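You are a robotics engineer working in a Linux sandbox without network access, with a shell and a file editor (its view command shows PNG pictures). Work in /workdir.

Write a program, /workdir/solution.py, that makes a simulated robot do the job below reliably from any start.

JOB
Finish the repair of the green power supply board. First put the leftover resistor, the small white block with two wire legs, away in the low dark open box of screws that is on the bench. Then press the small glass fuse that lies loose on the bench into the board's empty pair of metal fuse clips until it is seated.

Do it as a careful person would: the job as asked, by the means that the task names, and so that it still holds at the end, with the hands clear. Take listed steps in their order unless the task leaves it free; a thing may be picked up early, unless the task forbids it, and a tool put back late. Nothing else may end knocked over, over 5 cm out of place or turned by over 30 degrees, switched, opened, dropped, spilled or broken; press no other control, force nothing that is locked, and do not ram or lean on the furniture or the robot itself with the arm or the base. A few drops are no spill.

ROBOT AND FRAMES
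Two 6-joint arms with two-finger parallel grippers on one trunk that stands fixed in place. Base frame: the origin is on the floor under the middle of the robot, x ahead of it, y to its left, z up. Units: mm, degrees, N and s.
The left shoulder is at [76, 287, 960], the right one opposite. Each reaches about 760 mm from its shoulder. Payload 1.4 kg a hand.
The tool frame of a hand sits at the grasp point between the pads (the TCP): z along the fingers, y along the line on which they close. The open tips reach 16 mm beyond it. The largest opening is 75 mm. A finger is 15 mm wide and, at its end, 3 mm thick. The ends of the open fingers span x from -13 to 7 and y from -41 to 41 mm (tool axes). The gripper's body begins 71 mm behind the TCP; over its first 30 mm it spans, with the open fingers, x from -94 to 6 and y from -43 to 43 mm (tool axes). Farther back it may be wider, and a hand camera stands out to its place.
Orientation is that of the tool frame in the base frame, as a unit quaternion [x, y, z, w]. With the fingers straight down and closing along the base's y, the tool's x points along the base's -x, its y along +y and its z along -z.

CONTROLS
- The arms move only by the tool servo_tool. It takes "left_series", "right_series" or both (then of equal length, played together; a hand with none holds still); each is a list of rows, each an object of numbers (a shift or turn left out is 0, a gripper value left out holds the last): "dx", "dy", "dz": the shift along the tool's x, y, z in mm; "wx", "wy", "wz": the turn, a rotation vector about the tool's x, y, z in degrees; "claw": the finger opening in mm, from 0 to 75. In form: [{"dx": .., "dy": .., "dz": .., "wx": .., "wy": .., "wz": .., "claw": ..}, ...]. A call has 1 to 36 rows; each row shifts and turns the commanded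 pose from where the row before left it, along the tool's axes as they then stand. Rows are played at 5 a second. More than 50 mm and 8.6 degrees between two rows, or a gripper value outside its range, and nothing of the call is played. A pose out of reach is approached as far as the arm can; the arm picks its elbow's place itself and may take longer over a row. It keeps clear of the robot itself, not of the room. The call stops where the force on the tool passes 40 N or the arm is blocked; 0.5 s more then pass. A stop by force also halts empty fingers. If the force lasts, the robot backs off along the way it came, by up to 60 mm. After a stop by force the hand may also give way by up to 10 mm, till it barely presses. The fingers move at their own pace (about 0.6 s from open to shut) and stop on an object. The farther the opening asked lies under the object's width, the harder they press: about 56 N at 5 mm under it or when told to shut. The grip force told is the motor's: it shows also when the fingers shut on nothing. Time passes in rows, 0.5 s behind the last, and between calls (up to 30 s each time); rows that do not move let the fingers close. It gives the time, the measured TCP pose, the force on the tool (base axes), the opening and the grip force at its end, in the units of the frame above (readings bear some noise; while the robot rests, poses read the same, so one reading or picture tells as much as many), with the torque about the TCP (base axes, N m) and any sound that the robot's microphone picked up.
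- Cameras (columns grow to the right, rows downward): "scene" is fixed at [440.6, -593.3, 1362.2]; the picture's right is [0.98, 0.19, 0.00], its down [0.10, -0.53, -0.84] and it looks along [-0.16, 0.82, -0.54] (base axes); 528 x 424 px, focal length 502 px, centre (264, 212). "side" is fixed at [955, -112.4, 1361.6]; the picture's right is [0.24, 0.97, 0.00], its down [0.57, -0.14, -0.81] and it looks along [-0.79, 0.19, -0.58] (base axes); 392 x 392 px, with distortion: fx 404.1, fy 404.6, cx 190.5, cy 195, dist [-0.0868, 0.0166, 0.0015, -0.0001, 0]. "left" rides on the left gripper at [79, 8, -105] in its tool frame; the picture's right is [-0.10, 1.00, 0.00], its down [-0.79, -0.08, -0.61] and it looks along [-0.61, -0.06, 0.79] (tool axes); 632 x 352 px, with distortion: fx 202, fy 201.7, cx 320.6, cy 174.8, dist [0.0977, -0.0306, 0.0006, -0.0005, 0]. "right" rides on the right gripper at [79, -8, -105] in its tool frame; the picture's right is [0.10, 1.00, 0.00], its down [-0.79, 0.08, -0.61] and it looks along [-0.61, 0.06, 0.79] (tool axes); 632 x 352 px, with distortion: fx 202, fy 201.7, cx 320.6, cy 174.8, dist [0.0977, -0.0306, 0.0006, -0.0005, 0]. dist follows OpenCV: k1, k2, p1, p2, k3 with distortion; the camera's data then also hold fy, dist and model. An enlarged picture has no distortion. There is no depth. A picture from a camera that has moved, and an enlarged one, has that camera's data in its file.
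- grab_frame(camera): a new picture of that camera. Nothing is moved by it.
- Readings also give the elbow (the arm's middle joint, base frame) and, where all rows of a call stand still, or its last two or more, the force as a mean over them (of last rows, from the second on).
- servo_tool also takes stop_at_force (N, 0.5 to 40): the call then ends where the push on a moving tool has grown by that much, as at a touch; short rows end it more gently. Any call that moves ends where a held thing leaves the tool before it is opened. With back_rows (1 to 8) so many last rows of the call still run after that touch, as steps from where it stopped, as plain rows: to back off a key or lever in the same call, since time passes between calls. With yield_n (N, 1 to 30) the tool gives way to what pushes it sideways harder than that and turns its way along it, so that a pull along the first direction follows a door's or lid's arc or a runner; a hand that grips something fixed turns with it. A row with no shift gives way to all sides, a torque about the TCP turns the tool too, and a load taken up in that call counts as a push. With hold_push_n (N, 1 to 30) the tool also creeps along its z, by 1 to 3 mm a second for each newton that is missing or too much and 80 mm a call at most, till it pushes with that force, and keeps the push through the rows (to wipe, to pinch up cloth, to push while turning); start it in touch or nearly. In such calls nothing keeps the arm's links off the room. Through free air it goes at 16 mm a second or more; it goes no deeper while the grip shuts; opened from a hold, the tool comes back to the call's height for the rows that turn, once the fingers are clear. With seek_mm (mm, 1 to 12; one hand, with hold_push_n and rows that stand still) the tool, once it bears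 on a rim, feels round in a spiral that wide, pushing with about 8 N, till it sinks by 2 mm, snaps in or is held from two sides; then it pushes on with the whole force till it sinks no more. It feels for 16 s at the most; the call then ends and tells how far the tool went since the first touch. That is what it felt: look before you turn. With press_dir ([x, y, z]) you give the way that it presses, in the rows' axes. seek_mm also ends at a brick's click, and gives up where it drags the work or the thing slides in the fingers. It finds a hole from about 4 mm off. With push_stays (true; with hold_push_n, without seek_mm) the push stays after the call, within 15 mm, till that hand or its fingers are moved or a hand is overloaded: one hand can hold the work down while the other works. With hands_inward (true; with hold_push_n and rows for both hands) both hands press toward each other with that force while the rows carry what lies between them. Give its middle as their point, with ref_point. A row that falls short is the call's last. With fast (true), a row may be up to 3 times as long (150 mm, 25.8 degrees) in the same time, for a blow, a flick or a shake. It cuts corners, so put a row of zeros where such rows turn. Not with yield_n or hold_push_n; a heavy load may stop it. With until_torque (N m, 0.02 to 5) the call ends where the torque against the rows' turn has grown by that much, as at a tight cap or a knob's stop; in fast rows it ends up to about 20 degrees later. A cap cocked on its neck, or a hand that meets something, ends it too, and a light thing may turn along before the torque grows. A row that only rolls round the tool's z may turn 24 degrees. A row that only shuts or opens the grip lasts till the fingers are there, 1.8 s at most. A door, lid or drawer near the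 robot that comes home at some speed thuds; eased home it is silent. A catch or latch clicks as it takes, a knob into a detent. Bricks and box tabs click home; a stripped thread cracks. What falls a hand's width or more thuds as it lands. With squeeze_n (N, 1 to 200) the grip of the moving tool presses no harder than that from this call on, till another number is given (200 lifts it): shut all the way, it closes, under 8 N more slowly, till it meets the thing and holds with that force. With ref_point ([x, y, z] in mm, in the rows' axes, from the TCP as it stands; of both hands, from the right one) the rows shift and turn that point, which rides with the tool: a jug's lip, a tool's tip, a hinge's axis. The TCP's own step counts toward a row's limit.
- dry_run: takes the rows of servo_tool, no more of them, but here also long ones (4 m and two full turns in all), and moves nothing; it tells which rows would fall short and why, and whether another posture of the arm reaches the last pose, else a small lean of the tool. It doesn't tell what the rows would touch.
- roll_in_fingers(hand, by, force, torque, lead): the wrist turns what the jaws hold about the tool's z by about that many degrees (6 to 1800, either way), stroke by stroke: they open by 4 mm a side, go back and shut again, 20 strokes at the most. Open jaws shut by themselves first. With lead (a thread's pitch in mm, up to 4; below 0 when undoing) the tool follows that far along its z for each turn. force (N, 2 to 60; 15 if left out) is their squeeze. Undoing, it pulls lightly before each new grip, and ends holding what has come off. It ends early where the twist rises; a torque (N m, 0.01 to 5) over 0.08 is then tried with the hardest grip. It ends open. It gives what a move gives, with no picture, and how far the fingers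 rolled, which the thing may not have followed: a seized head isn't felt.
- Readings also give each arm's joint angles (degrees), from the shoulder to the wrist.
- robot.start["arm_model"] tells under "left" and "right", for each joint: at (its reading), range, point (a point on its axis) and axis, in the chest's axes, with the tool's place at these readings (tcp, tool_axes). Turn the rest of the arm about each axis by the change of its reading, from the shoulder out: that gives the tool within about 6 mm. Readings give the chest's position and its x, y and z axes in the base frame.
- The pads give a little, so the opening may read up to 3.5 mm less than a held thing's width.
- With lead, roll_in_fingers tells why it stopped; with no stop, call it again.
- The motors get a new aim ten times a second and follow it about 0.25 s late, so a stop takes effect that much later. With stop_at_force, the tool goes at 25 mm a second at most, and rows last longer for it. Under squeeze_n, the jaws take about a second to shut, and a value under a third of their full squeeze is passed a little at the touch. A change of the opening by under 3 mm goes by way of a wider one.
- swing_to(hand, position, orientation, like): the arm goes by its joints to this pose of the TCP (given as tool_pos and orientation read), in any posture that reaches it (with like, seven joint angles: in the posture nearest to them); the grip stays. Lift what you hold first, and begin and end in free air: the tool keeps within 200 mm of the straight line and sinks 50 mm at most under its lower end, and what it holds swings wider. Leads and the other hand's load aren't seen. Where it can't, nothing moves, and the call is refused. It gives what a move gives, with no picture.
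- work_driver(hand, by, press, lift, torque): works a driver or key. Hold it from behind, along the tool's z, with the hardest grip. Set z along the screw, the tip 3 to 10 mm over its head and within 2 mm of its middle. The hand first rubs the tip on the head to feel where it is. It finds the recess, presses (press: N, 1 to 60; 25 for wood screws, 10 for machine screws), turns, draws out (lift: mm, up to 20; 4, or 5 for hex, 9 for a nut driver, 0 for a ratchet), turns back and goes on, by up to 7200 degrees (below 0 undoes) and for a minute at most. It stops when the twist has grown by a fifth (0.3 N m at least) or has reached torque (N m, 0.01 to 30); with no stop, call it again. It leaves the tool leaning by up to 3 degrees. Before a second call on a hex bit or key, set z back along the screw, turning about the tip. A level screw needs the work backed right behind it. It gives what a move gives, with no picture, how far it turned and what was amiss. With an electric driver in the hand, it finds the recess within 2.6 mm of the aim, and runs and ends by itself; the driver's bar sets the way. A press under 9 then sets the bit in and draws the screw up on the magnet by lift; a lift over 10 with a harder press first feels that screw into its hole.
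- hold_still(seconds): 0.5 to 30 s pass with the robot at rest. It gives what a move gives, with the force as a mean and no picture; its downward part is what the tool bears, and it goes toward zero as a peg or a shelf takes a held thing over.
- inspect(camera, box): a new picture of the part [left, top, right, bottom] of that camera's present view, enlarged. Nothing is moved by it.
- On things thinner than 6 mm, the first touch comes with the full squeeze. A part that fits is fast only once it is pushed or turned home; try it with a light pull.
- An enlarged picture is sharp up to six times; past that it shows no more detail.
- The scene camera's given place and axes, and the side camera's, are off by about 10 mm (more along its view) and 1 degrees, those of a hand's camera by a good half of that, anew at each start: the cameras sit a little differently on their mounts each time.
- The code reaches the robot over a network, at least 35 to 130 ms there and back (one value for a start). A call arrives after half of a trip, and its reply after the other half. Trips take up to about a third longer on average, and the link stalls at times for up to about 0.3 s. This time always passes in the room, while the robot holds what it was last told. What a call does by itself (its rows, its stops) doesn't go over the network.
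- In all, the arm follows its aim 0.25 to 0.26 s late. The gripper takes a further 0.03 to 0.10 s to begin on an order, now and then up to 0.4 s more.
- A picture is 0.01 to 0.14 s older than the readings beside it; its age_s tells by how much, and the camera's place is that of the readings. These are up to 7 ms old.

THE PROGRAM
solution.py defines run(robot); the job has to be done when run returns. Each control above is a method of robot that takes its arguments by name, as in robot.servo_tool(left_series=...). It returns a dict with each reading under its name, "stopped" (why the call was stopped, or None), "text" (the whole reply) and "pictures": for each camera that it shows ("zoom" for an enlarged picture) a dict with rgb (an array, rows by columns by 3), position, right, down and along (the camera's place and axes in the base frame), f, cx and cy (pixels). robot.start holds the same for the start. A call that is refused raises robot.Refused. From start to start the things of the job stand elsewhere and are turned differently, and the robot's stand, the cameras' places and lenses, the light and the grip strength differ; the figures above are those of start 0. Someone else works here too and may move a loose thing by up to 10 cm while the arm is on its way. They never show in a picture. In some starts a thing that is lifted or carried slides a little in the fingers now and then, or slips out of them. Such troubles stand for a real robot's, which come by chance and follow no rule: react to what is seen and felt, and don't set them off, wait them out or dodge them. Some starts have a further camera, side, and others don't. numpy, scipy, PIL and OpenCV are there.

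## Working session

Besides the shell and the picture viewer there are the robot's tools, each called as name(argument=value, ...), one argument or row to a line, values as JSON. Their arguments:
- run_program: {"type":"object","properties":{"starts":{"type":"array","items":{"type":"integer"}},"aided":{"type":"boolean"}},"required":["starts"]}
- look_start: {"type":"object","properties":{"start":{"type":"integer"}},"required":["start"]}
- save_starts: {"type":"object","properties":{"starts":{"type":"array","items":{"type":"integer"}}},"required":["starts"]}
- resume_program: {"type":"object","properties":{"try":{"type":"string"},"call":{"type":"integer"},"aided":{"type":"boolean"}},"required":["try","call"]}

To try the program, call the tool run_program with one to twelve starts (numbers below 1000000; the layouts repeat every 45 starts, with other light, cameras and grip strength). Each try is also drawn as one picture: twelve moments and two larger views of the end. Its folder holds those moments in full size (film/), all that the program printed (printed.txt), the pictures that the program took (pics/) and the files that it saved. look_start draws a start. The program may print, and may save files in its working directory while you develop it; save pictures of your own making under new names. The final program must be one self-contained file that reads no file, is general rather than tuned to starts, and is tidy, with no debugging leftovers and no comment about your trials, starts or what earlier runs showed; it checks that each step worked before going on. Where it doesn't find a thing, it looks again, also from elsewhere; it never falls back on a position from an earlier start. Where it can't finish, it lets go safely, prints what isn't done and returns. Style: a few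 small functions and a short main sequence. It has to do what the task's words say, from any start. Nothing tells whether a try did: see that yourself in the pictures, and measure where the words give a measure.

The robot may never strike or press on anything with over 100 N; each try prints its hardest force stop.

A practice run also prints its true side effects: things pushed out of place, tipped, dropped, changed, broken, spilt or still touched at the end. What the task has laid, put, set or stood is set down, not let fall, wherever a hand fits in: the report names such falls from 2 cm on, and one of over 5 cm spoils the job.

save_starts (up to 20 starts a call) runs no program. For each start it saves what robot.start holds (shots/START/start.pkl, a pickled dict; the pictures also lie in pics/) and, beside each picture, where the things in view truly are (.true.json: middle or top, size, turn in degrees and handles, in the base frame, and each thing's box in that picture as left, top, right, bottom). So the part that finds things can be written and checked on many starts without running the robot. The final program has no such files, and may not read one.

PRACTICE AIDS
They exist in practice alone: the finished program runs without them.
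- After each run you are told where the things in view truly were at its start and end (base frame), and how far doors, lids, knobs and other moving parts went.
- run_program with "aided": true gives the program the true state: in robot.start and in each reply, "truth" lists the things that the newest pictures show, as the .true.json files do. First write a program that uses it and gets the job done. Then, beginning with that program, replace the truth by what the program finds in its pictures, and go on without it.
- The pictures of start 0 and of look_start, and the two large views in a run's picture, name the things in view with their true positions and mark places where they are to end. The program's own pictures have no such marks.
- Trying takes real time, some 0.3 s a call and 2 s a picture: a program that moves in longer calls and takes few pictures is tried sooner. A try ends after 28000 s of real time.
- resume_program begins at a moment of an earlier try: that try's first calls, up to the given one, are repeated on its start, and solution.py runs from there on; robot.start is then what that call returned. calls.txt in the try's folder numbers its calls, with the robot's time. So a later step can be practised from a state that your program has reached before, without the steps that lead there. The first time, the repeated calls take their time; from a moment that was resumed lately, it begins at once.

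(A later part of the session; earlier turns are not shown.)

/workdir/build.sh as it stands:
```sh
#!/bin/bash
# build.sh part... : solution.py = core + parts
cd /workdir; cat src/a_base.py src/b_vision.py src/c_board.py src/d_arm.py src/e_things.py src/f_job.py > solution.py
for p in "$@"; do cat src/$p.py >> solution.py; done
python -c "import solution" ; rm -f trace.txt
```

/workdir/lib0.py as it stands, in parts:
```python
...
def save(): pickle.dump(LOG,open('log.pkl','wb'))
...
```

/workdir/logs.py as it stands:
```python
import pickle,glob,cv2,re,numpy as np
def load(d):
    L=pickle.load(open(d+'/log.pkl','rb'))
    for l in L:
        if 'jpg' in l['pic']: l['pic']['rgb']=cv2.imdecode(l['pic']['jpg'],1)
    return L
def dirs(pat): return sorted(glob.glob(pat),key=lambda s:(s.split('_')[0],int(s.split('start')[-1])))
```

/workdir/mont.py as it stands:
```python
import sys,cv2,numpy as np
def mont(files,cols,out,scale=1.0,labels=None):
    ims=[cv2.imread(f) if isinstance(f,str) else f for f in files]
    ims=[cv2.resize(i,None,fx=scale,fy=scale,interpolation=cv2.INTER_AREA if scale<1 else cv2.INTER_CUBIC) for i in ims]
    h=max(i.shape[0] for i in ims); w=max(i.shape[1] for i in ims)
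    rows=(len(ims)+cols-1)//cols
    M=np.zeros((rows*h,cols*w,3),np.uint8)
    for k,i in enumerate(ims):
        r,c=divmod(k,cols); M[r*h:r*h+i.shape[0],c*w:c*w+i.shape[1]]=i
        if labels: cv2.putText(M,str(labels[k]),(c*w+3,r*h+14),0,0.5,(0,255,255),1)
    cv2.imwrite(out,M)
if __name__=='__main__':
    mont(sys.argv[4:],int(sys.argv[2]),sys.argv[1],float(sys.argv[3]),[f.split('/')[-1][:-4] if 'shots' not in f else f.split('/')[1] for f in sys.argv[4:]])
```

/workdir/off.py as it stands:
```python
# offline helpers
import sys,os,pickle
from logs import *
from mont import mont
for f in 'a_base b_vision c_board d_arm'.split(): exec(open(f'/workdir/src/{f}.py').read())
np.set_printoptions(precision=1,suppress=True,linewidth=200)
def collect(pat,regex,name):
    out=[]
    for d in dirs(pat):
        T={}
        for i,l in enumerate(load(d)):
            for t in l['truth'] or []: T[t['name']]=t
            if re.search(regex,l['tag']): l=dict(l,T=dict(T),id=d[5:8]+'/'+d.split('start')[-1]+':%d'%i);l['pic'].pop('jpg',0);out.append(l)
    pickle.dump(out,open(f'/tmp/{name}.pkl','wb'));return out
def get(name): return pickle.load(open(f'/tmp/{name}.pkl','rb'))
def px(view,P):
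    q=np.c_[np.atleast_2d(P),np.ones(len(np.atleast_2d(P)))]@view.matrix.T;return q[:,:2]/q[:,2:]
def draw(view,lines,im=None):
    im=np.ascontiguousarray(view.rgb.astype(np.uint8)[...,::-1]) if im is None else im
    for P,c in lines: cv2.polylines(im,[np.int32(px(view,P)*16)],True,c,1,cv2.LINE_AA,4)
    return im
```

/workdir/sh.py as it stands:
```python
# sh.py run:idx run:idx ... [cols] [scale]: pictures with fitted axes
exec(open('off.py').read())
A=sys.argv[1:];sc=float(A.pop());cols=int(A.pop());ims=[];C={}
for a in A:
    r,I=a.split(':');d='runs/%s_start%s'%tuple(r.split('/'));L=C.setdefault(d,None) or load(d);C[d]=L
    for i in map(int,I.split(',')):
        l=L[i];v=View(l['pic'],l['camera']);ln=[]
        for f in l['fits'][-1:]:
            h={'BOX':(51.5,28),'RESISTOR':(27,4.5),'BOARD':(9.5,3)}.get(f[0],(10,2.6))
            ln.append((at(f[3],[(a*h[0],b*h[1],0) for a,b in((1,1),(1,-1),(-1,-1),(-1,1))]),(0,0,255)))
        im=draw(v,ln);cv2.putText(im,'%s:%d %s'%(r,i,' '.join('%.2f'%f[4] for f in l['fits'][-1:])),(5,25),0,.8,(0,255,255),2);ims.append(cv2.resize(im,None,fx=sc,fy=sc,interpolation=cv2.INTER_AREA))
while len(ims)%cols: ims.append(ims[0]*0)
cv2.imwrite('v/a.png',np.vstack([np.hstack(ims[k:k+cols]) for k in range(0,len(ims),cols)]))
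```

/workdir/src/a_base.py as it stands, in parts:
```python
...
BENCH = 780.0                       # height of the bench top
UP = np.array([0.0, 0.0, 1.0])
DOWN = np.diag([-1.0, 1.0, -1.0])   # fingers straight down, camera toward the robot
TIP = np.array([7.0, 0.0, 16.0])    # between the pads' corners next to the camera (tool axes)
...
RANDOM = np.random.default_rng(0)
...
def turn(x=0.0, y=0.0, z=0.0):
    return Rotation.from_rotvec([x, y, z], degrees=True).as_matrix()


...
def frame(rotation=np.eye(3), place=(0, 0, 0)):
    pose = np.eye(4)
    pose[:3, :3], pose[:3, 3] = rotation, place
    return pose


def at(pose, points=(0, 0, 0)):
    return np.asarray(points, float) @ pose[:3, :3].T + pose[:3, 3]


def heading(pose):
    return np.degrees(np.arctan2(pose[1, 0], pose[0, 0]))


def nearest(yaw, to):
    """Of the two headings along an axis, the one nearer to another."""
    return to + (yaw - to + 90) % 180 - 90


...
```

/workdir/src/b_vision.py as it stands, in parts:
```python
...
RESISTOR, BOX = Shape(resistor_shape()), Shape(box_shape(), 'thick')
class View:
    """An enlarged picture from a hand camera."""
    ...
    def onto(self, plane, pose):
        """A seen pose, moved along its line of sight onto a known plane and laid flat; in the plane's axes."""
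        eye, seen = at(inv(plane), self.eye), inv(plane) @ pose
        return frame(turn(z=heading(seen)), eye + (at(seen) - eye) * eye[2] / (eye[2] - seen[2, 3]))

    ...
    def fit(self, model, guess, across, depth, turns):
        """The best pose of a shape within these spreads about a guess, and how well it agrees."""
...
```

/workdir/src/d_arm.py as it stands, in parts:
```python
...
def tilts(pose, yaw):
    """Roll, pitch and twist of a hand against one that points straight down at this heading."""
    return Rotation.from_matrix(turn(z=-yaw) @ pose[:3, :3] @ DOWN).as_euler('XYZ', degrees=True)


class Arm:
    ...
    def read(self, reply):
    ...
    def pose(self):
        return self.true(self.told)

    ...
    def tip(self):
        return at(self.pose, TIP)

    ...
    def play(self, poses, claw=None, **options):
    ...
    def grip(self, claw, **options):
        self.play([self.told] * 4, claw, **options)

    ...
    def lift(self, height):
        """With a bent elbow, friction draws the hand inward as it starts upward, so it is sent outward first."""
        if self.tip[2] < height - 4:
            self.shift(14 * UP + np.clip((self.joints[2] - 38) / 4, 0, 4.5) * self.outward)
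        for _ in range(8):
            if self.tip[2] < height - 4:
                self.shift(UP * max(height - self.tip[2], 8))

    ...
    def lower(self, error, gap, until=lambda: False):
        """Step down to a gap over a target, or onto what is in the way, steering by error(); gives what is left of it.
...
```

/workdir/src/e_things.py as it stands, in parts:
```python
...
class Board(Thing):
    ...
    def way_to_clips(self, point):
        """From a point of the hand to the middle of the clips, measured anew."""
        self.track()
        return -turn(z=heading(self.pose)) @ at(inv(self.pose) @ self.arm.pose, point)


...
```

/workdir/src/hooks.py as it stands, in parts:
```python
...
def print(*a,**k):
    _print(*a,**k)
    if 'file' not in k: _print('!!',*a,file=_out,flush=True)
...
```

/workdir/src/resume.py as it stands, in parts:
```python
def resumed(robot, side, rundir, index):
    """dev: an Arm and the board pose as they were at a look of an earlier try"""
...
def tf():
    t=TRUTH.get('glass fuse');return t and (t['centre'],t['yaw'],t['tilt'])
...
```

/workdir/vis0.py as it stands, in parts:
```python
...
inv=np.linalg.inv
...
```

View /workdir/v/a.png

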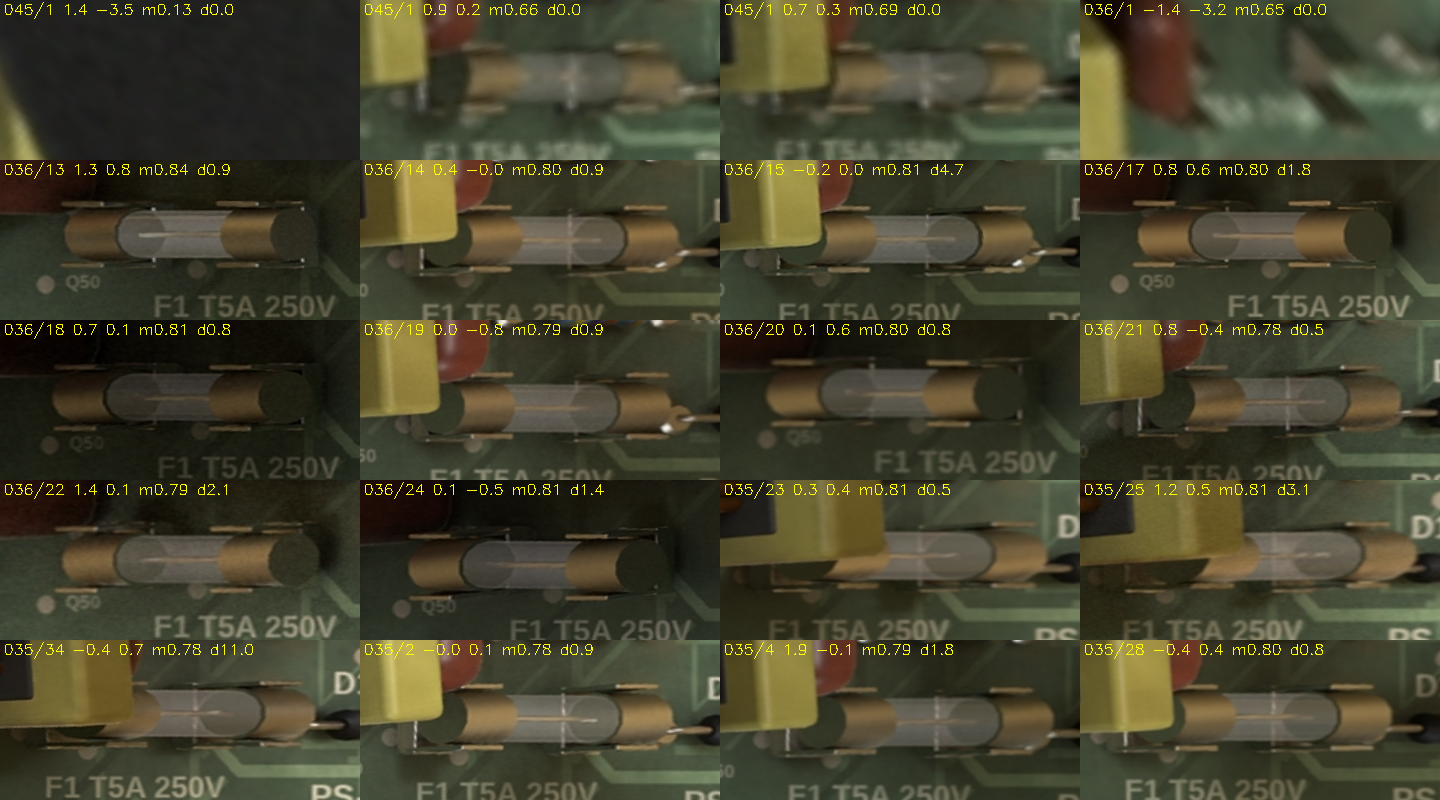

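```bash
cd /workdir; cat > src/x8.py <<'E'

def _run(robot):
    A,B=resumed(robot,'right','036_start1',100);A.held=None
    def show(k):
        try: m=B.way_to_clips(TIP)
        except Trouble: m=0
        rel=inv(B.pose)@A.pose
        print(k,at(rel,TIP),tilts(rel,0),A.F,tf(),A.snapped,A.opening);return m
    yaw=heading(B.pose);show(0)
    A.grip(11)
    for k in range(5):
        miss=A.lower(lambda:B.way_to_clips(TIP)-turn(z=yaw)@(1.5,0,0),6)@turn(z=yaw);show(1)
        if abs(miss[0])<2 and abs(miss[1])<2 and -miss[2]<6: break
        A.lift(A.tip[2]+28)
    for s in (4,20): A.grip(0,squeeze_n=s)
    show(2)
    A.held=inv(A.pose)@B.pose@frame(place=(.5,0,4.6))
    A.lift(A.tip[2]+28);show(3)
    err=lambda:B.way_to_clips(at(A.held))
    for k in range(4):
        miss=A.lower(err,7.5)@turn(z=yaw);show(4)
        if abs(miss[0])<2 and abs(miss[1])<1.7 and -miss[2]<8.5: break
        A.lift(A.tip[2]+28)
    A.held=None;A.grip(15);A.lift(A.tip[2]+28);show(5)
    A.grip(0)
    miss=A.lower(lambda:B.way_to_clips(TIP)-turn(z=yaw)@(1.5,0,0),12,until=lambda:A.snapped);show(6)
    if not A.snapped:
        touch=frame(place=miss*(.6,.6,1)+7*UP)@A.told
        A.play([touch,frame(place=-24*(UP+.65*A.outward))@touch]);show(7)
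E
./build.sh hooks resume x8
```

```text
(no output)
```

resume_program(
  try="036_start1",
  call=222,
  aided=true,
)

```text
start 1: the program ran to its end; ended at 197 s after 67 calls; force stops 0; side effects: fuse is still touched; picture: runs/047_start1/film.png
truly, at the start (base frame, mm): power resistor middle [424.0, 61.0, 784.0], turned 142.0 degrees; box of wood screws middle [579.0, 188.0, 806.0], turned -82.0 degrees; power supply board middle [587.0, -22.0, 813.0], turned 55.0 degrees; glass fuse middle [490.0, -180.0, 783.0], turned -90.0 degrees; fan rotor middle [582.0, -18.0, 797.0], turned to -0.0 degrees (shut 0.0, open 360.0)
truly, at the end (base frame, mm): power resistor middle [585.0, 181.0, 787.0], turned 99.0 degrees; box of wood screws middle [579.0, 188.0, 806.0], turned -82.0 degrees; power supply board middle [587.0, -22.0, 813.0], turned 55.0 degrees; glass fuse middle [631.0, -35.0, 819.0], turned -125.0 degrees; fan rotor middle [582.0, -18.0, 797.0], turned to 0.0 degrees (shut 0.0, open 360.0); board wire middle [684.0, 21.0, 790.0]; board wire middle [680.0, 29.0, 790.0]; air gun hose middle [777.0, -106.0, 811.0]; iron cord middle [802.0, -211.0, 788.0]; air heat knob middle [866.0, 36.0, 848.0], turned to 0.0 degrees (shut 0.0, open 270.0); air flow knob middle [884.0, -11.0, 848.0], turned to 135.0 degrees (shut 0.0, open 270.0); air switch middle [886.0, 11.0, 809.0], turned to -12.0 degrees (shut -12.0, open 12.0); iron switch middle [900.0, -26.0, 809.0], turned to -12.0 degrees (shut -12.0, open 12.0); iron heat knob middle [901.0, -58.0, 848.0], turned to 0.0 degrees (shut 0.0, open 270.0); test probe middle [941.0, 133.0, 787.0], turned 11.0 degrees; hot air gun middle [1000.0, -87.0, 896.0], turned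 21.0 degrees
truly, parts that move: fan rotor turns from 0 (shut) to 360 (open) degrees: -0 at the start, -0 to -0 on the way, 0 at the end; left bench drawer slides from 0 (shut) to 300 (open) mm: 0 at the start, 0 to 0 on the way, 0 at the end; air heat knob turns from 0 (shut) to 270 (open) degrees: 0 at the start, 0 to 0 on the way, 0 at the end; air flow knob turns from 0 (shut) to 270 (open) degrees: 135 at the start, 135 to 135 on the way, 135 at the end; iron heat knob turns from 0 (shut) to 270 (open) degrees: 0 at the start, 0 to 0 on the way, 0 at the end; right bench drawer slides from 0 (shut) to 300 (open) mm: 0 at the start, 0 to 0 on the way, 0 at the end; air switch turns from -12 (shut) to 12 (open) degrees: -12 at the start, -12 to -12 on the way, -12 at the end; iron switch turns from -12 (shut) to 12 (open) degrees: -12 at the start, -12 to -12 on the way, -12 at the end
0 [ 2.1 -2.2 31.2] [ -5.5 -41.    0.4] [-4.8 -1.  -0.4] ([631.0, -35.0, 819.0], -124.0, 0) False 15.2
1 [-2.6  0.1  5.9] [ -5.2 -40.2   0.4] [ 3.4  1.4 -0.3] ([631.0, -35.0, 819.0], -124.0, 0) False 11.0
2 [-2.4 -0.2  4.6] [ -5.2 -40.2   0.5] [ 5.8  1.6 -0.1] ([631.0, -35.0, 820.0], -124.0, 5) False 4.2
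3 [-2.3 -0.4 30.4] [ -5.  -40.    0.5] [ 3.3  2.4 -0.2] ([632.0, -35.0, 845.0], -124.0, 5) False 4.2
4 [-3.4 -0.2  5.5] [ -5.3 -40.2   0.5] [-2.9  0.1  0.1] ([631.0, -35.0, 820.0], -124.0, 5) False 4.2
5 [-3.2  0.4 33.3] [ -4.9 -39.9   0.5] [-2.5 -0.7 -1.7] ([631.0, -35.0, 819.0], -125.0, 0) False 15.2
6 [-1.7  0.7  9.8] [ -5.4 -40.3   0.4] [-8.1 -3.7 -1. ] ([631.0, -35.0, 819.0], -125.0, 0) False 0.8
7 [-1.3  0.5  7.7] [ -8.  -43.7  -0.1] [8.4 3.7 4.4] ([631.0, -35.0, 819.0], -125.0, 0) True 0.8
```

```bash
cd /workdir; grep -n "press_home_r\|press_home.grip" runs/036_start16/trace.txt | head -2 | cut -c1-90; grep -n " 15[0-3]\.. s" runs/036_start16/calls.txt; grep -v "look\|#" runs/027_*/trace.txt | grep "!!" | cut -c1-160 | head -40
```

```text
312:  look 94 seat_fuse.press_home_r [438.9  12.1 818.9] 6 [('istor', [434.0, 160.0, 787.0
313:t150.8 r seat_fuse.press_home.grip d [0. 0. 0.] got [ 0.  -0.3  1.2] tip [436.2   4.7 
211:211 150.8 s servo_tool
212:212 150.9 s inspect
213:213 151.9 s servo_tool
214:214 152.0 s inspect
215:215 153.1 s servo_tool
216:216 153.2 s inspect
runs/027_start1/trace.txt:!! seat_fuse: the fuse did not snap in
runs/027_start1/trace.txt:!! seat_fuse: the fuse is not to be seen
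runs/027_start1/trace.txt:!! seat_fuse: the fuse is not to be seen
runs/027_start1/trace.txt:!! seat_fuse: the fuse is not to be seen
runs/027_start1/trace.txt:!! seat_fuse: the fuse is not to be seen
runs/027_start1/trace.txt:!! Not done: the fuse is not to be seen
runs/027_start10/trace.txt:!! seat_fuse: something is in the way of the hand
runs/027_start10/trace.txt:!! seat_fuse: the fuse is not to be seen
runs/027_start10/trace.txt:!! seat_fuse: the fuse is not where it was
runs/027_start10/trace.txt:!! seat_fuse: the fuse is not where it was
runs/027_start10/trace.txt:!! seat_fuse: the fuse is not where it was
runs/027_start10/trace.txt:!! Not done: the fuse is not where it was
runs/027_start11/trace.txt:!! seat_fuse: something is in the way of the hand
runs/027_start11/trace.txt:!! seat_fuse: the fuse did not snap in
runs/027_start11/trace.txt:!! seat_fuse: the fuse is not to be seen
runs/027_start11/trace.txt:!! seat_fuse: the fuse is not to be seen
runs/027_start11/trace.txt:!! seat_fuse: the fuse is not to be seen
runs/027_start11/trace.txt:!! Not done: the fuse is not to be seen
runs/027_start12/trace.txt:!! Not done: the fingertips are not to be seen
runs/027_start25/trace.txt:!! put_away_resistor: the resistor is not where it was
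runs/027_start25/trace.txt:!! put_away_resistor: the resistor is not where it was
runs/027_start25/trace.txt:!! put_away_resistor: the resistor is not where it was
runs/027_start25/trace.txt:!! seat_fuse: the fuse did not snap in
runs/027_start25/trace.txt:!! seat_fuse: the fuse is not to be seen
runs/027_start25/trace.txt:!! seat_fuse: the fuse is not to be seen
runs/027_start25/trace.txt:!! seat_fuse: the fuse is not to be seen
runs/027_start25/trace.txt:!! seat_fuse: the fuse is not to be seen
runs/027_start25/trace.txt:!! Not done: the fuse is not to be seen
runs/027_start34/trace.txt:!! put_away_resistor: the box is not where it was
runs/027_start34/trace.txt:!! seat_fuse: the board is not where it was
runs/027_start34/trace.txt:!! seat_fuse: something is in the way of the hand
runs/027_start34/trace.txt:!! seat_fuse: the board is not where it was
runs/027_start34/trace.txt:!! seat_fuse: the fuse is not to be seen
runs/027_start34/trace.txt:!! seat_fuse: the fuse is not to be seen
runs/027_start34/trace.txt:!! Not done: the fuse is not to be seen
runs/027_start6/trace.txt:!! put_away_resistor: the resistor is not where it was
runs/027_start6/trace.txt:!! put_away_resistor: the resistor is not where it was
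runs/027_start6/trace.txt:!! put_away_resistor: the resistor is not where it was
runs/027_start6/trace.txt:!! put_away_resistor: the resistor is not where it was
runs/027_start6/trace.txt:!! put_away_resistor: the resistor is not where it was
```

```bash
cd /workdir; sed -i "s/'036_start1',100/'036_start16',94/; s/yaw=heading(B.pose);show(0)/yaw=nearest(heading(B.pose),heading(A.pose@frame(DOWN)));show(0)/; s/(1.5,0,0),6)/(2.5,0,0),6)/; s/place=(.5,0,4.6)/place=(-.8,0,4.6)/; s/\.65\*A.outward/.55*A.outward/" src/x8.py; ./build.sh hooks resume x8
```

```text
(no output)
```

resume_program(
  try="036_start16",
  call=210,
  aided=true,
)

```text
start 16: the program ran to its end; ended at 200 s after 84 calls; force stops 0; side effects: fuse is still touched; picture: runs/048_start16/film.png
truly, at the start (base frame, mm): power resistor middle [312.0, 196.0, 784.0], turned -143.0 degrees; box of wood screws middle [423.0, 159.0, 806.0], turned -175.0 degrees; power supply board middle [488.0, 12.0, 813.0], turned -103.0 degrees; board wire middle [412.0, -64.0, 792.0]; board wire middle [419.0, -70.0, 792.0]; fan rotor middle [494.0, 10.0, 797.0], turned to -0.0 degrees (shut 0.0, open 360.0)
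truly, at the end (base frame, mm): power resistor middle [434.0, 160.0, 787.0], turned -175.0 degrees; box of wood screws middle [423.0, 159.0, 806.0], turned -175.0 degrees; power supply board middle [488.0, 12.0, 813.0], turned -103.0 degrees; glass fuse middle [443.0, 10.0, 819.0], turned -103.0 degrees; fan rotor middle [494.0, 10.0, 797.0], turned to -0.0 degrees (shut 0.0, open 360.0); board wire middle [412.0, -64.0, 792.0]; board wire middle [419.0, -70.0, 792.0]; air gun hose middle [677.0, -56.0, 811.0]; iron cord middle [702.0, -161.0, 788.0]; air heat knob middle [766.0, 86.0, 848.0], turned to 0.0 degrees (shut 0.0, open 270.0); air flow knob middle [784.0, 39.0, 848.0], turned to 135.0 degrees (shut 0.0, open 270.0); air switch middle [786.0, 61.0, 809.0], turned to -12.0 degrees (shut -12.0, open 12.0); iron switch middle [800.0, 24.0, 809.0], turned to -12.0 degrees (shut -12.0, open 12.0); iron heat knob middle [801.0, -7.0, 848.0], turned to 0.0 degrees (shut 0.0, open 270.0); right bench drawer middle [481.0, -325.0, 666.0], slid to 0.0 (shut 0.0, open 300.0); left bench drawer middle [481.0, 385.0, 666.0], slid to 0.0 (shut 0.0, open 300.0)
truly, parts that move: fan rotor turns from 0 (shut) to 360 (open) degrees: -0 at the start, -0.1 to -0 on the way, -0 at the end; right bench drawer slides from 0 (shut) to 300 (open) mm: 0 at the start, 0 to 0 on the way, 0 at the end; left bench drawer slides from 0 (shut) to 300 (open) mm: 0 at the start, 0 to 0 on the way, 0 at the end; air heat knob turns from 0 (shut) to 270 (open) degrees: 0 at the start, 0 to 0 on the way, 0 at the end; air flow knob turns from 0 (shut) to 270 (open) degrees: 135 at the start, 135 to 135 on the way, 135 at the end; iron heat knob turns from 0 (shut) to 270 (open) degrees: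 0 at the start, 0 to 0 on the way, 0 at the end; alcohol spray bottle trigger turns from 0 (shut) to 20 (open) degrees: -0 at the start, -0 to -0 on the way, -0 at the end; air switch turns from -12 (shut) to 12 (open) degrees: -12 at the start, -12 to -12 on the way, -12 at the end
0 [ 7.3 -1.6 27. ] [ -0.1  21.  179.7] [ 0.1  0.9 -1.9] ([443.0, 9.0, 819.0], -103.0, 45) False 15.4
1 [ 2.1 -0.8  3.3] [  1.   22.4 179.8] [ 1.  -0.1  1.7] ([443.0, 9.0, 819.0], -103.0, 45) False 10.8
2 [ 2.  -0.   2.2] [  1.1  22.4 179.8] [-4.1 -2.8  0. ] ([442.0, 9.0, 819.0], -103.0, 45) False 6.3
3 [ 3.5 -1.4 27.4] [ -0.4  20.7 180. ] [ 0.4  0.1 -3.3] ([441.0, 8.0, 842.0], -104.0, 42) False 4.2
4 [ 2.  -0.1  4.6] [  0.8  22.  179.9] [1.2 0.8 0.5] ([442.0, 10.0, 820.0], -104.0, 41) False 4.2
5 [ 3.4 -1.1 27.8] [ -0.4  20.7 180. ] [ 1.5  1.7 -2.7] ([442.0, 10.0, 819.0], -103.0, 45) False 15.2
6 [ 1.4  0.7 10.8] [  1.   22.  179.6] [2.  1.3 0.6] ([442.0, 10.0, 819.0], -103.0, 45) False 0.4
7 [0.5 1.4 6.7] [  3.2  24.7 179.6] [3.1 2.6 8.9] ([443.0, 10.0, 819.0], -103.0, 46) False 0.4
```

```bash
cd /workdir
for n in 1 21 24; do grep -B7 -m1 "box is not" runs/036_start$n/trace.txt | grep -v "^t" | sed "s/\[('istor.*\(('crews[^)]*)\).*/\1/" | cut -c1-170; done
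cat > moved.py <<'E'
import glob,re,sys,numpy as np
from logs import *
from numpy.linalg import inv,norm
for pat in sys.argv[1:]:
  for d in dirs(pat):
    L=load(d);last={};out=[];H={}
    for i,l in enumerate(L):
        for t in l['truth']:
            n=t['name'].split()[-1];c=np.array(t['centre'])
            held=l['held'] is not None and n==('resistor' if l['cam']=='left' else 'fuse')
            if held:
                H.setdefault(n,[]).append((inv(l['pose'])@np.r_[c,1])[:3]);last.pop(n,0)
                continue
            if n in last and norm(c-last[n])>4 and not(n in('resistor','fuse') and (c[2]>786 or last[n][2]>786)): out.append('%s %s moved %.0f'%(l['tag'][-22:],n,norm(c-last[n])))
            last[n]=c
    print(d[5:],out,{n:np.round(np.abs(np.diff(h,axis=0)).max(0),1).tolist() for n,h in H.items() if len(h)>1})
E
python moved.py 'runs/032_*' 'runs/035_*' 'runs/036_*'
```

```text
   #36 BOX 0.69 [578.8 189.8 828.1] yaw 102.3 moved [ 3.  -1.8 -3.3] tool [ 9.2 13.  40. ]
  look 37 lay_in_box.lower.track_l [578.8 189.8 828.1] 1.5 ('crews', [579.0, 188.0, 806.0], -82.0, 0)
   #37 BOX 0.58 [567.  196.8 821. ] yaw 99.9 moved [-11.9   7.   -7.1] tool [14.5  0.9 27.2]
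  look 38 lay_in_box.lower.track_l [567.  196.8 821. ] 1.5 ('crews', [579.0, 188.0, 806.0], -82.0, 0)
   #38 BOX 0.39 [579.7 180.9 818.5] yaw 97.5 moved [ 12.7 -15.9  -2.5] tool [-3.1  6.5 34.5]
!! put_away_resistor: the box is not where it was
  look 53 lay_in_box.approach.track_l [555.3 261.1 837.7] 1.5 ('crews', [542.0, 257.0, 806.0], -34.0, 0)
   #53 BOX 0.61 [580.6 256.1 859.9] yaw 145.8 moved [25.4 -5.  22.2] tool [20.9  1.5 94.5]
  look 54 lay_in_box.approach.track_l [580.6 256.1 859.9] 1.5 ('crews', [542.0, 257.0, 806.0], -34.0, 0)
   #54 BOX 0.28 [572.7 252.7 868.2] yaw 136.5 moved [-7.9 -3.4  8.3] tool [ 4.9 -1.8 39.6]
!! put_away_resistor: the box is not where it was
  look 33 lay_in_box.approach.track_l [560.8 130.3 812.6] 1.5 ('crews', [560.0, 135.0, 806.0], -54.0, 0)
   #33 BOX 0.44 [543.1 137.3 808.4] yaw 127.0 moved [-17.7   6.9  -4.1] tool [ 55.1 -13.3  97.9]
  look 34 lay_in_box.approach.track_l [543.1 137.3 808.4] 1.5 ('crews', [560.0, 135.0, 806.0], -54.0, 0)
   #34 BOX 0.38 [552.8 143.1 813.2] yaw 122.9 moved [9.7 5.8 4.7] tool [ 6.2 12.6 44.5]
!! put_away_resistor: the box is not where it was
032_start1 ['pick_up.lower.track_r fuse moved 5'] {'resistor': [12.9, 12.5, 12.8], 'fuse': [0.4, 1.9, 1.3]}
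032_start4 [] {'resistor': [0.5, 0.8, 0.9], 'fuse': [0.9, 0.8, 0.6]}
032_start6 [] {'resistor': [1.4, 1.1, 1.1], 'fuse': [1.1, 1.8, 1.3]}
032_start7 [] {'resistor': [0.8, 0.6, 0.9], 'fuse': [1.1, 0.6, 1.2]}
032_start11 ['ck_up.approach.track_l screws moved 49', 'pick_up.lower.track_r fuse moved 4'] {'resistor': [4.3, 1.4, 4.2], 'fuse': [1.1, 0.9, 0.8]}
032_start12 [] {'resistor': [1.3, 1.1, 0.8], 'fuse': [1.1, 0.8, 1.2]}
032_start25 ['pick_up.lower.track_r fuse moved 6'] {'resistor': [1.1, 0.9, 0.7], 'fuse': [3.2, 6.0, 3.0]}
032_start34 ['pick_up.lower.track_r fuse moved 5'] {'resistor': [0.8, 1.6, 0.9], 'fuse': [12.3, 14.9, 4.5]}
035_start1 ['use.press_home.track_r board moved 5'] {'resistor': [13.3, 10.7, 12.6], 'fuse': [0.9, 1.2, 1.5]}
035_start2 [] {'resistor': [1.4, 0.8, 0.8], 'fuse': [0.6, 1.3, 1.1]}
035_start3 [] {'resistor': [1.3, 1.8, 0.8], 'fuse': [0.6, 1.1, 1.0]}
035_start4 [] {'resistor': [0.8, 1.8, 1.3], 'fuse': [0.8, 0.6, 0.8]}
035_start23 [] {'resistor': [0.9, 1.9, 0.6], 'fuse': [0.9, 1.3, 1.0]}
035_start25 [] {'resistor': [1.4, 0.8, 0.9], 'fuse': [1.9, 2.3, 3.0]}
035_start28 [] {'resistor': [1.8, 1.1, 0.8], 'fuse': [1.0, 0.9, 0.8]}
035_start34 [] {'resistor': [0.7, 1.5, 0.9], 'fuse': [1.2, 1.7, 3.0]}
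036_start1 [] {'resistor': [9.5, 15.3, 15.0], 'fuse': [0.8, 1.0, 1.3]}
036_start13 [] {'resistor': [3.0, 0.7, 0.4], 'fuse': [1.0, 1.4, 0.7]}
036_start14 [] {'resistor': [1.3, 1.1, 1.0], 'fuse': [0.7, 0.8, 0.8]}
036_start15 [] {'resistor': [1.9, 0.9, 1.5], 'fuse': [1.3, 0.9, 0.9]}
036_start16 [] {'resistor': [0.6, 1.7, 0.7], 'fuse': [0.7, 0.6, 0.6]}
036_start17 [] {'resistor': [0.9, 0.9, 0.7], 'fuse': [1.1, 2.1, 1.0]}
036_start18 [] {'resistor': [0.8, 0.9, 1.1], 'fuse': [1.1, 1.0, 0.9]}
036_start19 [] {'resistor': [2.0, 1.4, 0.6], 'fuse': [1.0, 1.4, 0.9]}
036_start20 [] {'resistor': [1.8, 1.8, 0.6], 'fuse': [0.9, 1.0, 1.0]}
036_start21 [] {'resistor': [18.3, 13.2, 19.6], 'fuse': [0.7, 0.7, 1.1]}
036_start22 [] {'resistor': [0.9, 1.8, 1.1], 'fuse': [0.9, 2.1, 0.5]}
036_start24 [] {'resistor': [14.6, 6.3, 13.0], 'fuse': [0.9, 1.2, 1.2]}
```

```bash
cd /workdir; grep -n "BOX" runs/036_start21/trace.txt | cut -c1-110 | tail -32; python sh.py 036/21:53,54 036/24:33,34 036/1:37,38 2 1
```

```text
31:   #5 BOX 0.74 [554.9 261.3 837.9] yaw 145.6 moved [ 10.9 -16.7   5.9] tool [-48.1 -26.7 170.8]
33:   #6 BOX 0.20 [647.4  43.7 805.7] yaw 21.6 moved [ -1.6  23.7 -26.3] tool [-132.2 -244.4  220. ]
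34:   #6 BOX 0.20 [645.6  45.5 807.6] yaw 21.3 moved [ -3.4  25.5 -24.4] tool [-130.8 -242.7  217.9]
35:   #6 BOX 0.22 [670.8  30.1 844.6] yaw 85.2 moved [21.8 10.1 12.6] tool [-162.  -258.5  185.9]
36:   #6 BOX 0.24 [655.2   5.7 823.3] yaw 100.6 moved [  6.2 -14.3  -8.7] tool [-142.8 -282.6  204.4]
37:   #6 BOX 0.24 [655.2   5.9 823.6] yaw 100.8 moved [  6.2 -14.1  -8.4] tool [-142.8 -282.4  204.1]
38:   #6 BOX 0.21 [615.5  14.7 833.8] yaw 120.8 moved [-33.5  -5.3   1.8] tool [-105.5 -273.5  187.1]
189:   #53 BOX 0.61 [580.6 256.1 859.9] yaw 145.8 moved [25.4 -5.  22.2] tool [20.9  1.5 94.5]
192:   #54 BOX 0.28 [572.7 252.7 868.2] yaw 136.5 moved [-7.9 -3.4  8.3] tool [ 4.9 -1.8 39.6]
197:   #56 BOX 0.26 [636.1 128.7 832.5] yaw -4.0 moved [-12.9  -2.3   0.5] tool [-133.1  -16.4  172.5]
198:   #56 BOX 0.26 [634.  129.5 838.4] yaw 1.0 moved [-15.   -1.5   6.4] tool [-132.   -15.9  166.4]
199:   #56 BOX 0.26 [661.5 137.6 840.3] yaw 58.6 moved [12.5  6.6  8.3] tool [-159.5   -7.9  168.7]
200:   #56 BOX 0.25 [658.1 130.5 855.3] yaw 112.2 moved [ 9.1 -0.5 23.3] tool [-158.7  -15.6  153.7]
201:   #56 BOX 0.25 [651.6 132.3 860.4] yaw 113.9 moved [ 2.6  1.3 28.4] tool [-153.1  -14.   147.5]
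202:   #56 BOX 0.26 [635.8 128.9 833.1] yaw 176.1 moved [-13.2  -2.1   1.1] tool [-133.   -16.3  171.9]
204:   #57 BOX 0.62 [550.2 246.7 851.1] yaw -30.0 moved [ 23.2 -17.3  19.1] tool [-54.9  99.9 133.2]
205:   #57 BOX 0.38 [540.  259.  816.1] yaw 57.2 moved [ 13.   -5.  -15.9] tool [-39.3 113.5 165.5]
206:   #57 BOX 0.38 [540.7 259.9 816.2] yaw 56.7 moved [ 13.7  -4.1 -15.8] tool [-39.9 114.4 165.5]
207:   #57 BOX 0.34 [531.2 248.2 831.8] yaw 60.0 moved [  4.2 -15.8  -0.2] tool [-33.  102.1 149.1]
208:   #57 BOX 0.68 [558.2 252.1 840.4] yaw 146.9 moved [ 31.2 -11.9   8.4] tool [-61.  105.6 144.8]
209:   #57 BOX 0.68 [558.6 252.4 839.7] yaw 146.4 moved [ 31.6 -11.6   7.7] tool [-61.3 105.9 145.5]
212:   #58 BOX 0.64 [566.  255.9 842.6] yaw 145.5 moved [7.5 3.5 2.9] tool [21.7  5.5 98.9]
215:   #59 BOX 0.55 [551.3 257.1 838.5] yaw 144.7 moved [-14.8   1.2  -4.1] tool [30.4 -6.3 53.9]
217:   #60 BOX 0.63 [552.7 256.1 835.1] yaw 145.5 moved [ 1.4 -0.9 -3.4] tool [29.8 -6.3 57.8]
220:   #61 BOX 0.51 [546.  256.8 828.1] yaw 145.6 moved [-6.7  0.7 -7.1] tool [22.1 -5.2 43.9]
223:   #62 BOX 0.59 [548.3 254.6 835.2] yaw 145.5 moved [ 2.4 -2.3  7.1] tool [ 8.6 -2.2 31.3]
226:   #63 BOX 0.57 [550.3 252.9 831.3] yaw 143.9 moved [ 1.9 -1.7 -3.9] tool [ 3.9 -1.3 30.3]
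229:   #64 BOX 0.56 [551.2 251.6 828.7] yaw 144.3 moved [ 1.  -1.2 -2.6] tool [ 4.4 -1.5 32.2]
232:   #65 BOX 0.52 [545.  253.7 832.7] yaw 145.1 moved [-6.2  2.1  4. ] tool [12.6 -3.6 25.9]
235:   #66 BOX 0.57 [550.5 250.1 829.8] yaw 143.8 moved [ 5.5 -3.6 -3. ] tool [ 0.5 -1.5 19.9]
238:   #67 BOX 0.57 [545.5 251.6 835.9] yaw 145.6 moved [-5.   1.5  6.1] tool [ 7.2 -2.5 13.2]
241:   #68 BOX 0.56 [542.2 252.6 838.9] yaw 145.5 moved [-3.4  1.1  3. ] tool [ 6.8 -2.6  3.4]
```

View /workdir/v/a.png

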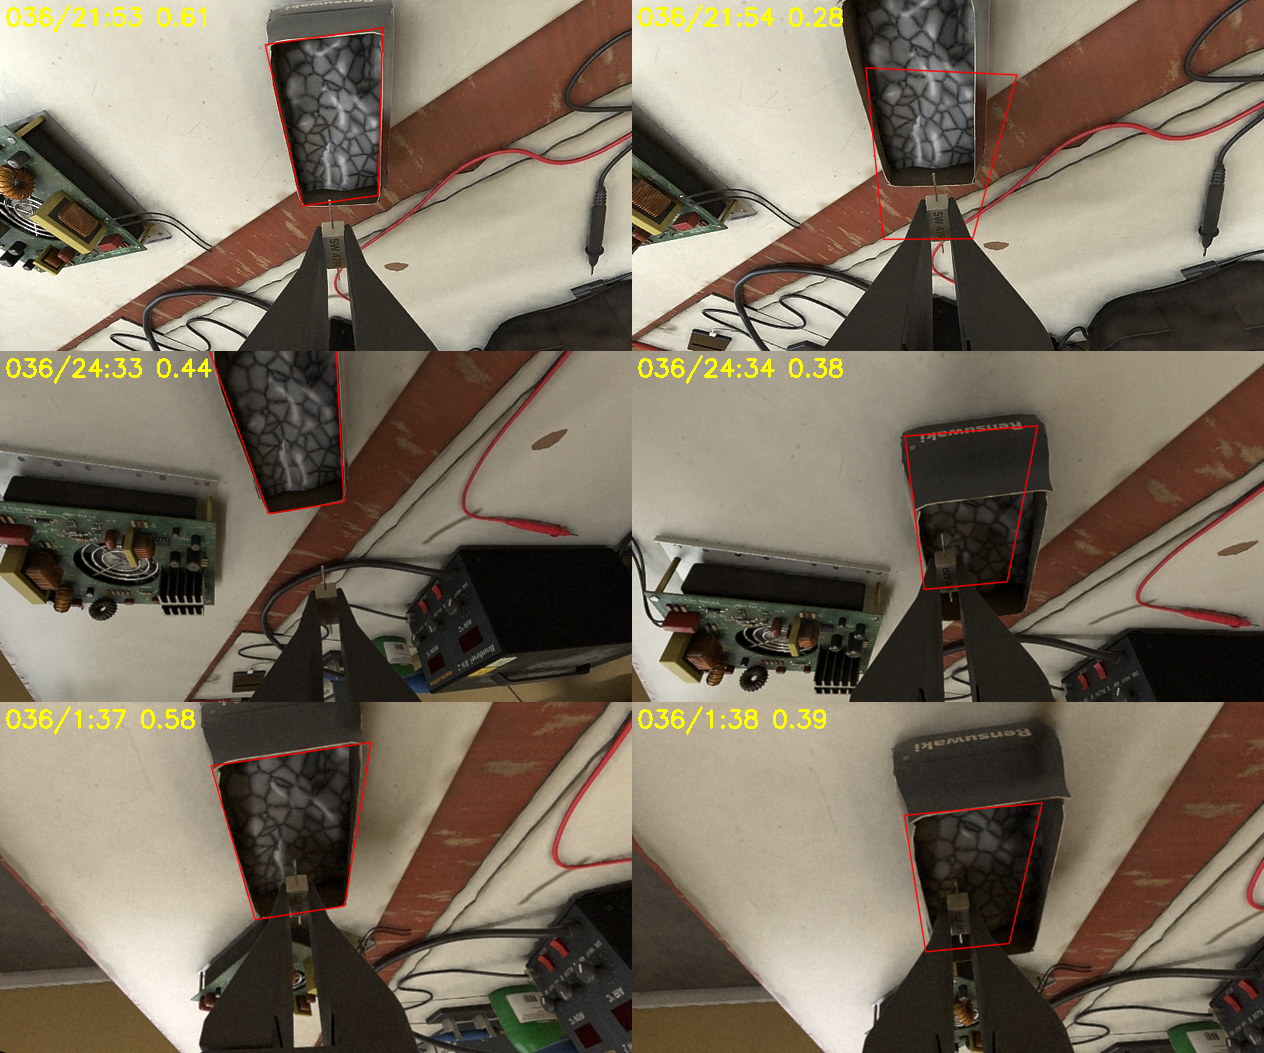

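```bash
cd /workdir; cat > tb4.py <<'E'
exec(open('off.py').read())
from multiprocessing import Pool
def job(d):
    L=load(d);rows=[];T={}
    for i,l in enumerate(L):
        for t in l['truth']: T[t['name'].split()[-1]]=t
        if l['cam']!='left' or l['held'] is None or 'lay_in_box' not in l['tag']: continue
        v=View(l['pic'],l['camera']);held=at(l['pose']@l['held']);off=held-T['resistor']['centre']
        true=np.array(T['screws']['centre'])+off+(0,0,26);yaw=heading(l['pose']@frame(DOWN));R=turn(z=nearest(T['screws']['yaw'],yaw))
        g=frame(turn(z=nearest(T['screws']['yaw'],yaw)),np.r_[true[:2]+RANDOM.uniform(-6,6,2),BENCH+52]);lv=frame(place=(0,0,BENCH+52))
        p,m=v.fit(BOX,g,12,12,(6,6,8));q=lv@v.onto(lv,p);f=l['fits'][-1]
        rows.append(np.r_[int(d[5:8]),int(d.split('start')[-1]),i,held[2]-true[2],off[2],(at(f[3])-true)@R,f[4],(at(p)-true)@R,m,((at(q)-true)@R)[:2]])
    return rows
if __name__=='__main__':
    R=np.array([r for x in Pool(8).map(job,dirs('runs/03[256]_*')) for r in x]);np.save('/tmp/tb4.npy',R)
    for lo,hi in((-50,10),(10,30),(30,60),(60,200)):
        S=R[(R[:,3]>lo)&(R[:,3]<=hi)]
        print(lo,hi,len(S),'zoff',S[:,4].mean().round(1),S[:,4].std().round(1))
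        for n,c in(('logged',slice(5,8)),('free',slice(9,12)),('plane',slice(13,15))): print('   ',n,S[:,c].mean(0),S[:,c].std(0),np.abs(S[:,c]).max(0))
        print('    marks',np.percentile(S[:,8],[0,5,50]).round(2).tolist(),np.percentile(S[:,12],[0,5,50]).round(2).tolist())
E
nproc; time python tb4.py
```

```text
2
-50 10 127 zoff 0.2 2.3
    logged [ 4.3 -0.4 -0.5] [3.6 1.1 2.8] [16.1  6.8 16.5]
    free [ 3.9 -0.4 -0.2] [3.3 0.9 2.1] [13.   2.5  6.8]
    plane [ 3.9 -0.5] [4.  0.9] [15.2  3. ]
    marks [0.36, 0.52, 0.56] [0.51, 0.52, 0.56]
10 30 119 zoff 0.0 2.7
    logged [ 4.8 -0.5 -1.5] [3.2 1.4 3.8] [13.6  7.8 22.9]
    free [ 4.8 -0.4 -1.4] [3.1 1.  2.4] [13.6  3.1  7.3]
    plane [ 3.4 -0.4] [3.8 1. ] [12.6  3. ]
    marks [0.24, 0.54, 0.59] [0.52, 0.55, 0.6]
30 60 58 zoff 0.0 2.0
    logged [ 5.3  0.2 -2.3] [4.2 2.1 4.9] [25.   9.5 30.4]
    free [ 3.9  0.2 -2.4] [4.4 1.8 2.7] [14.   4.   9.2]
    plane [2.1 0.3] [4.9 1.9] [14.1  3.8]
    marks [0.28, 0.51, 0.58] [0.41, 0.5, 0.57]
60 200 34 zoff -0.5 8.0
    logged [ 6.7 -1.4 -4.1] [5.1 6.5 4.4] [21.3 26.2 20.4]
    free [ 5.5 -0.6 -3.6] [4.5 4.7 5.1] [14.8 11.  26. ]
    plane [ 3.  -0.6] [6.5 4.7] [19.2 11. ]
    marks [0.2, 0.47, 0.61] [0.29, 0.43, 0.61]
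real	0m31.072s
user	0m55.188s
sys	0m4.705s
```

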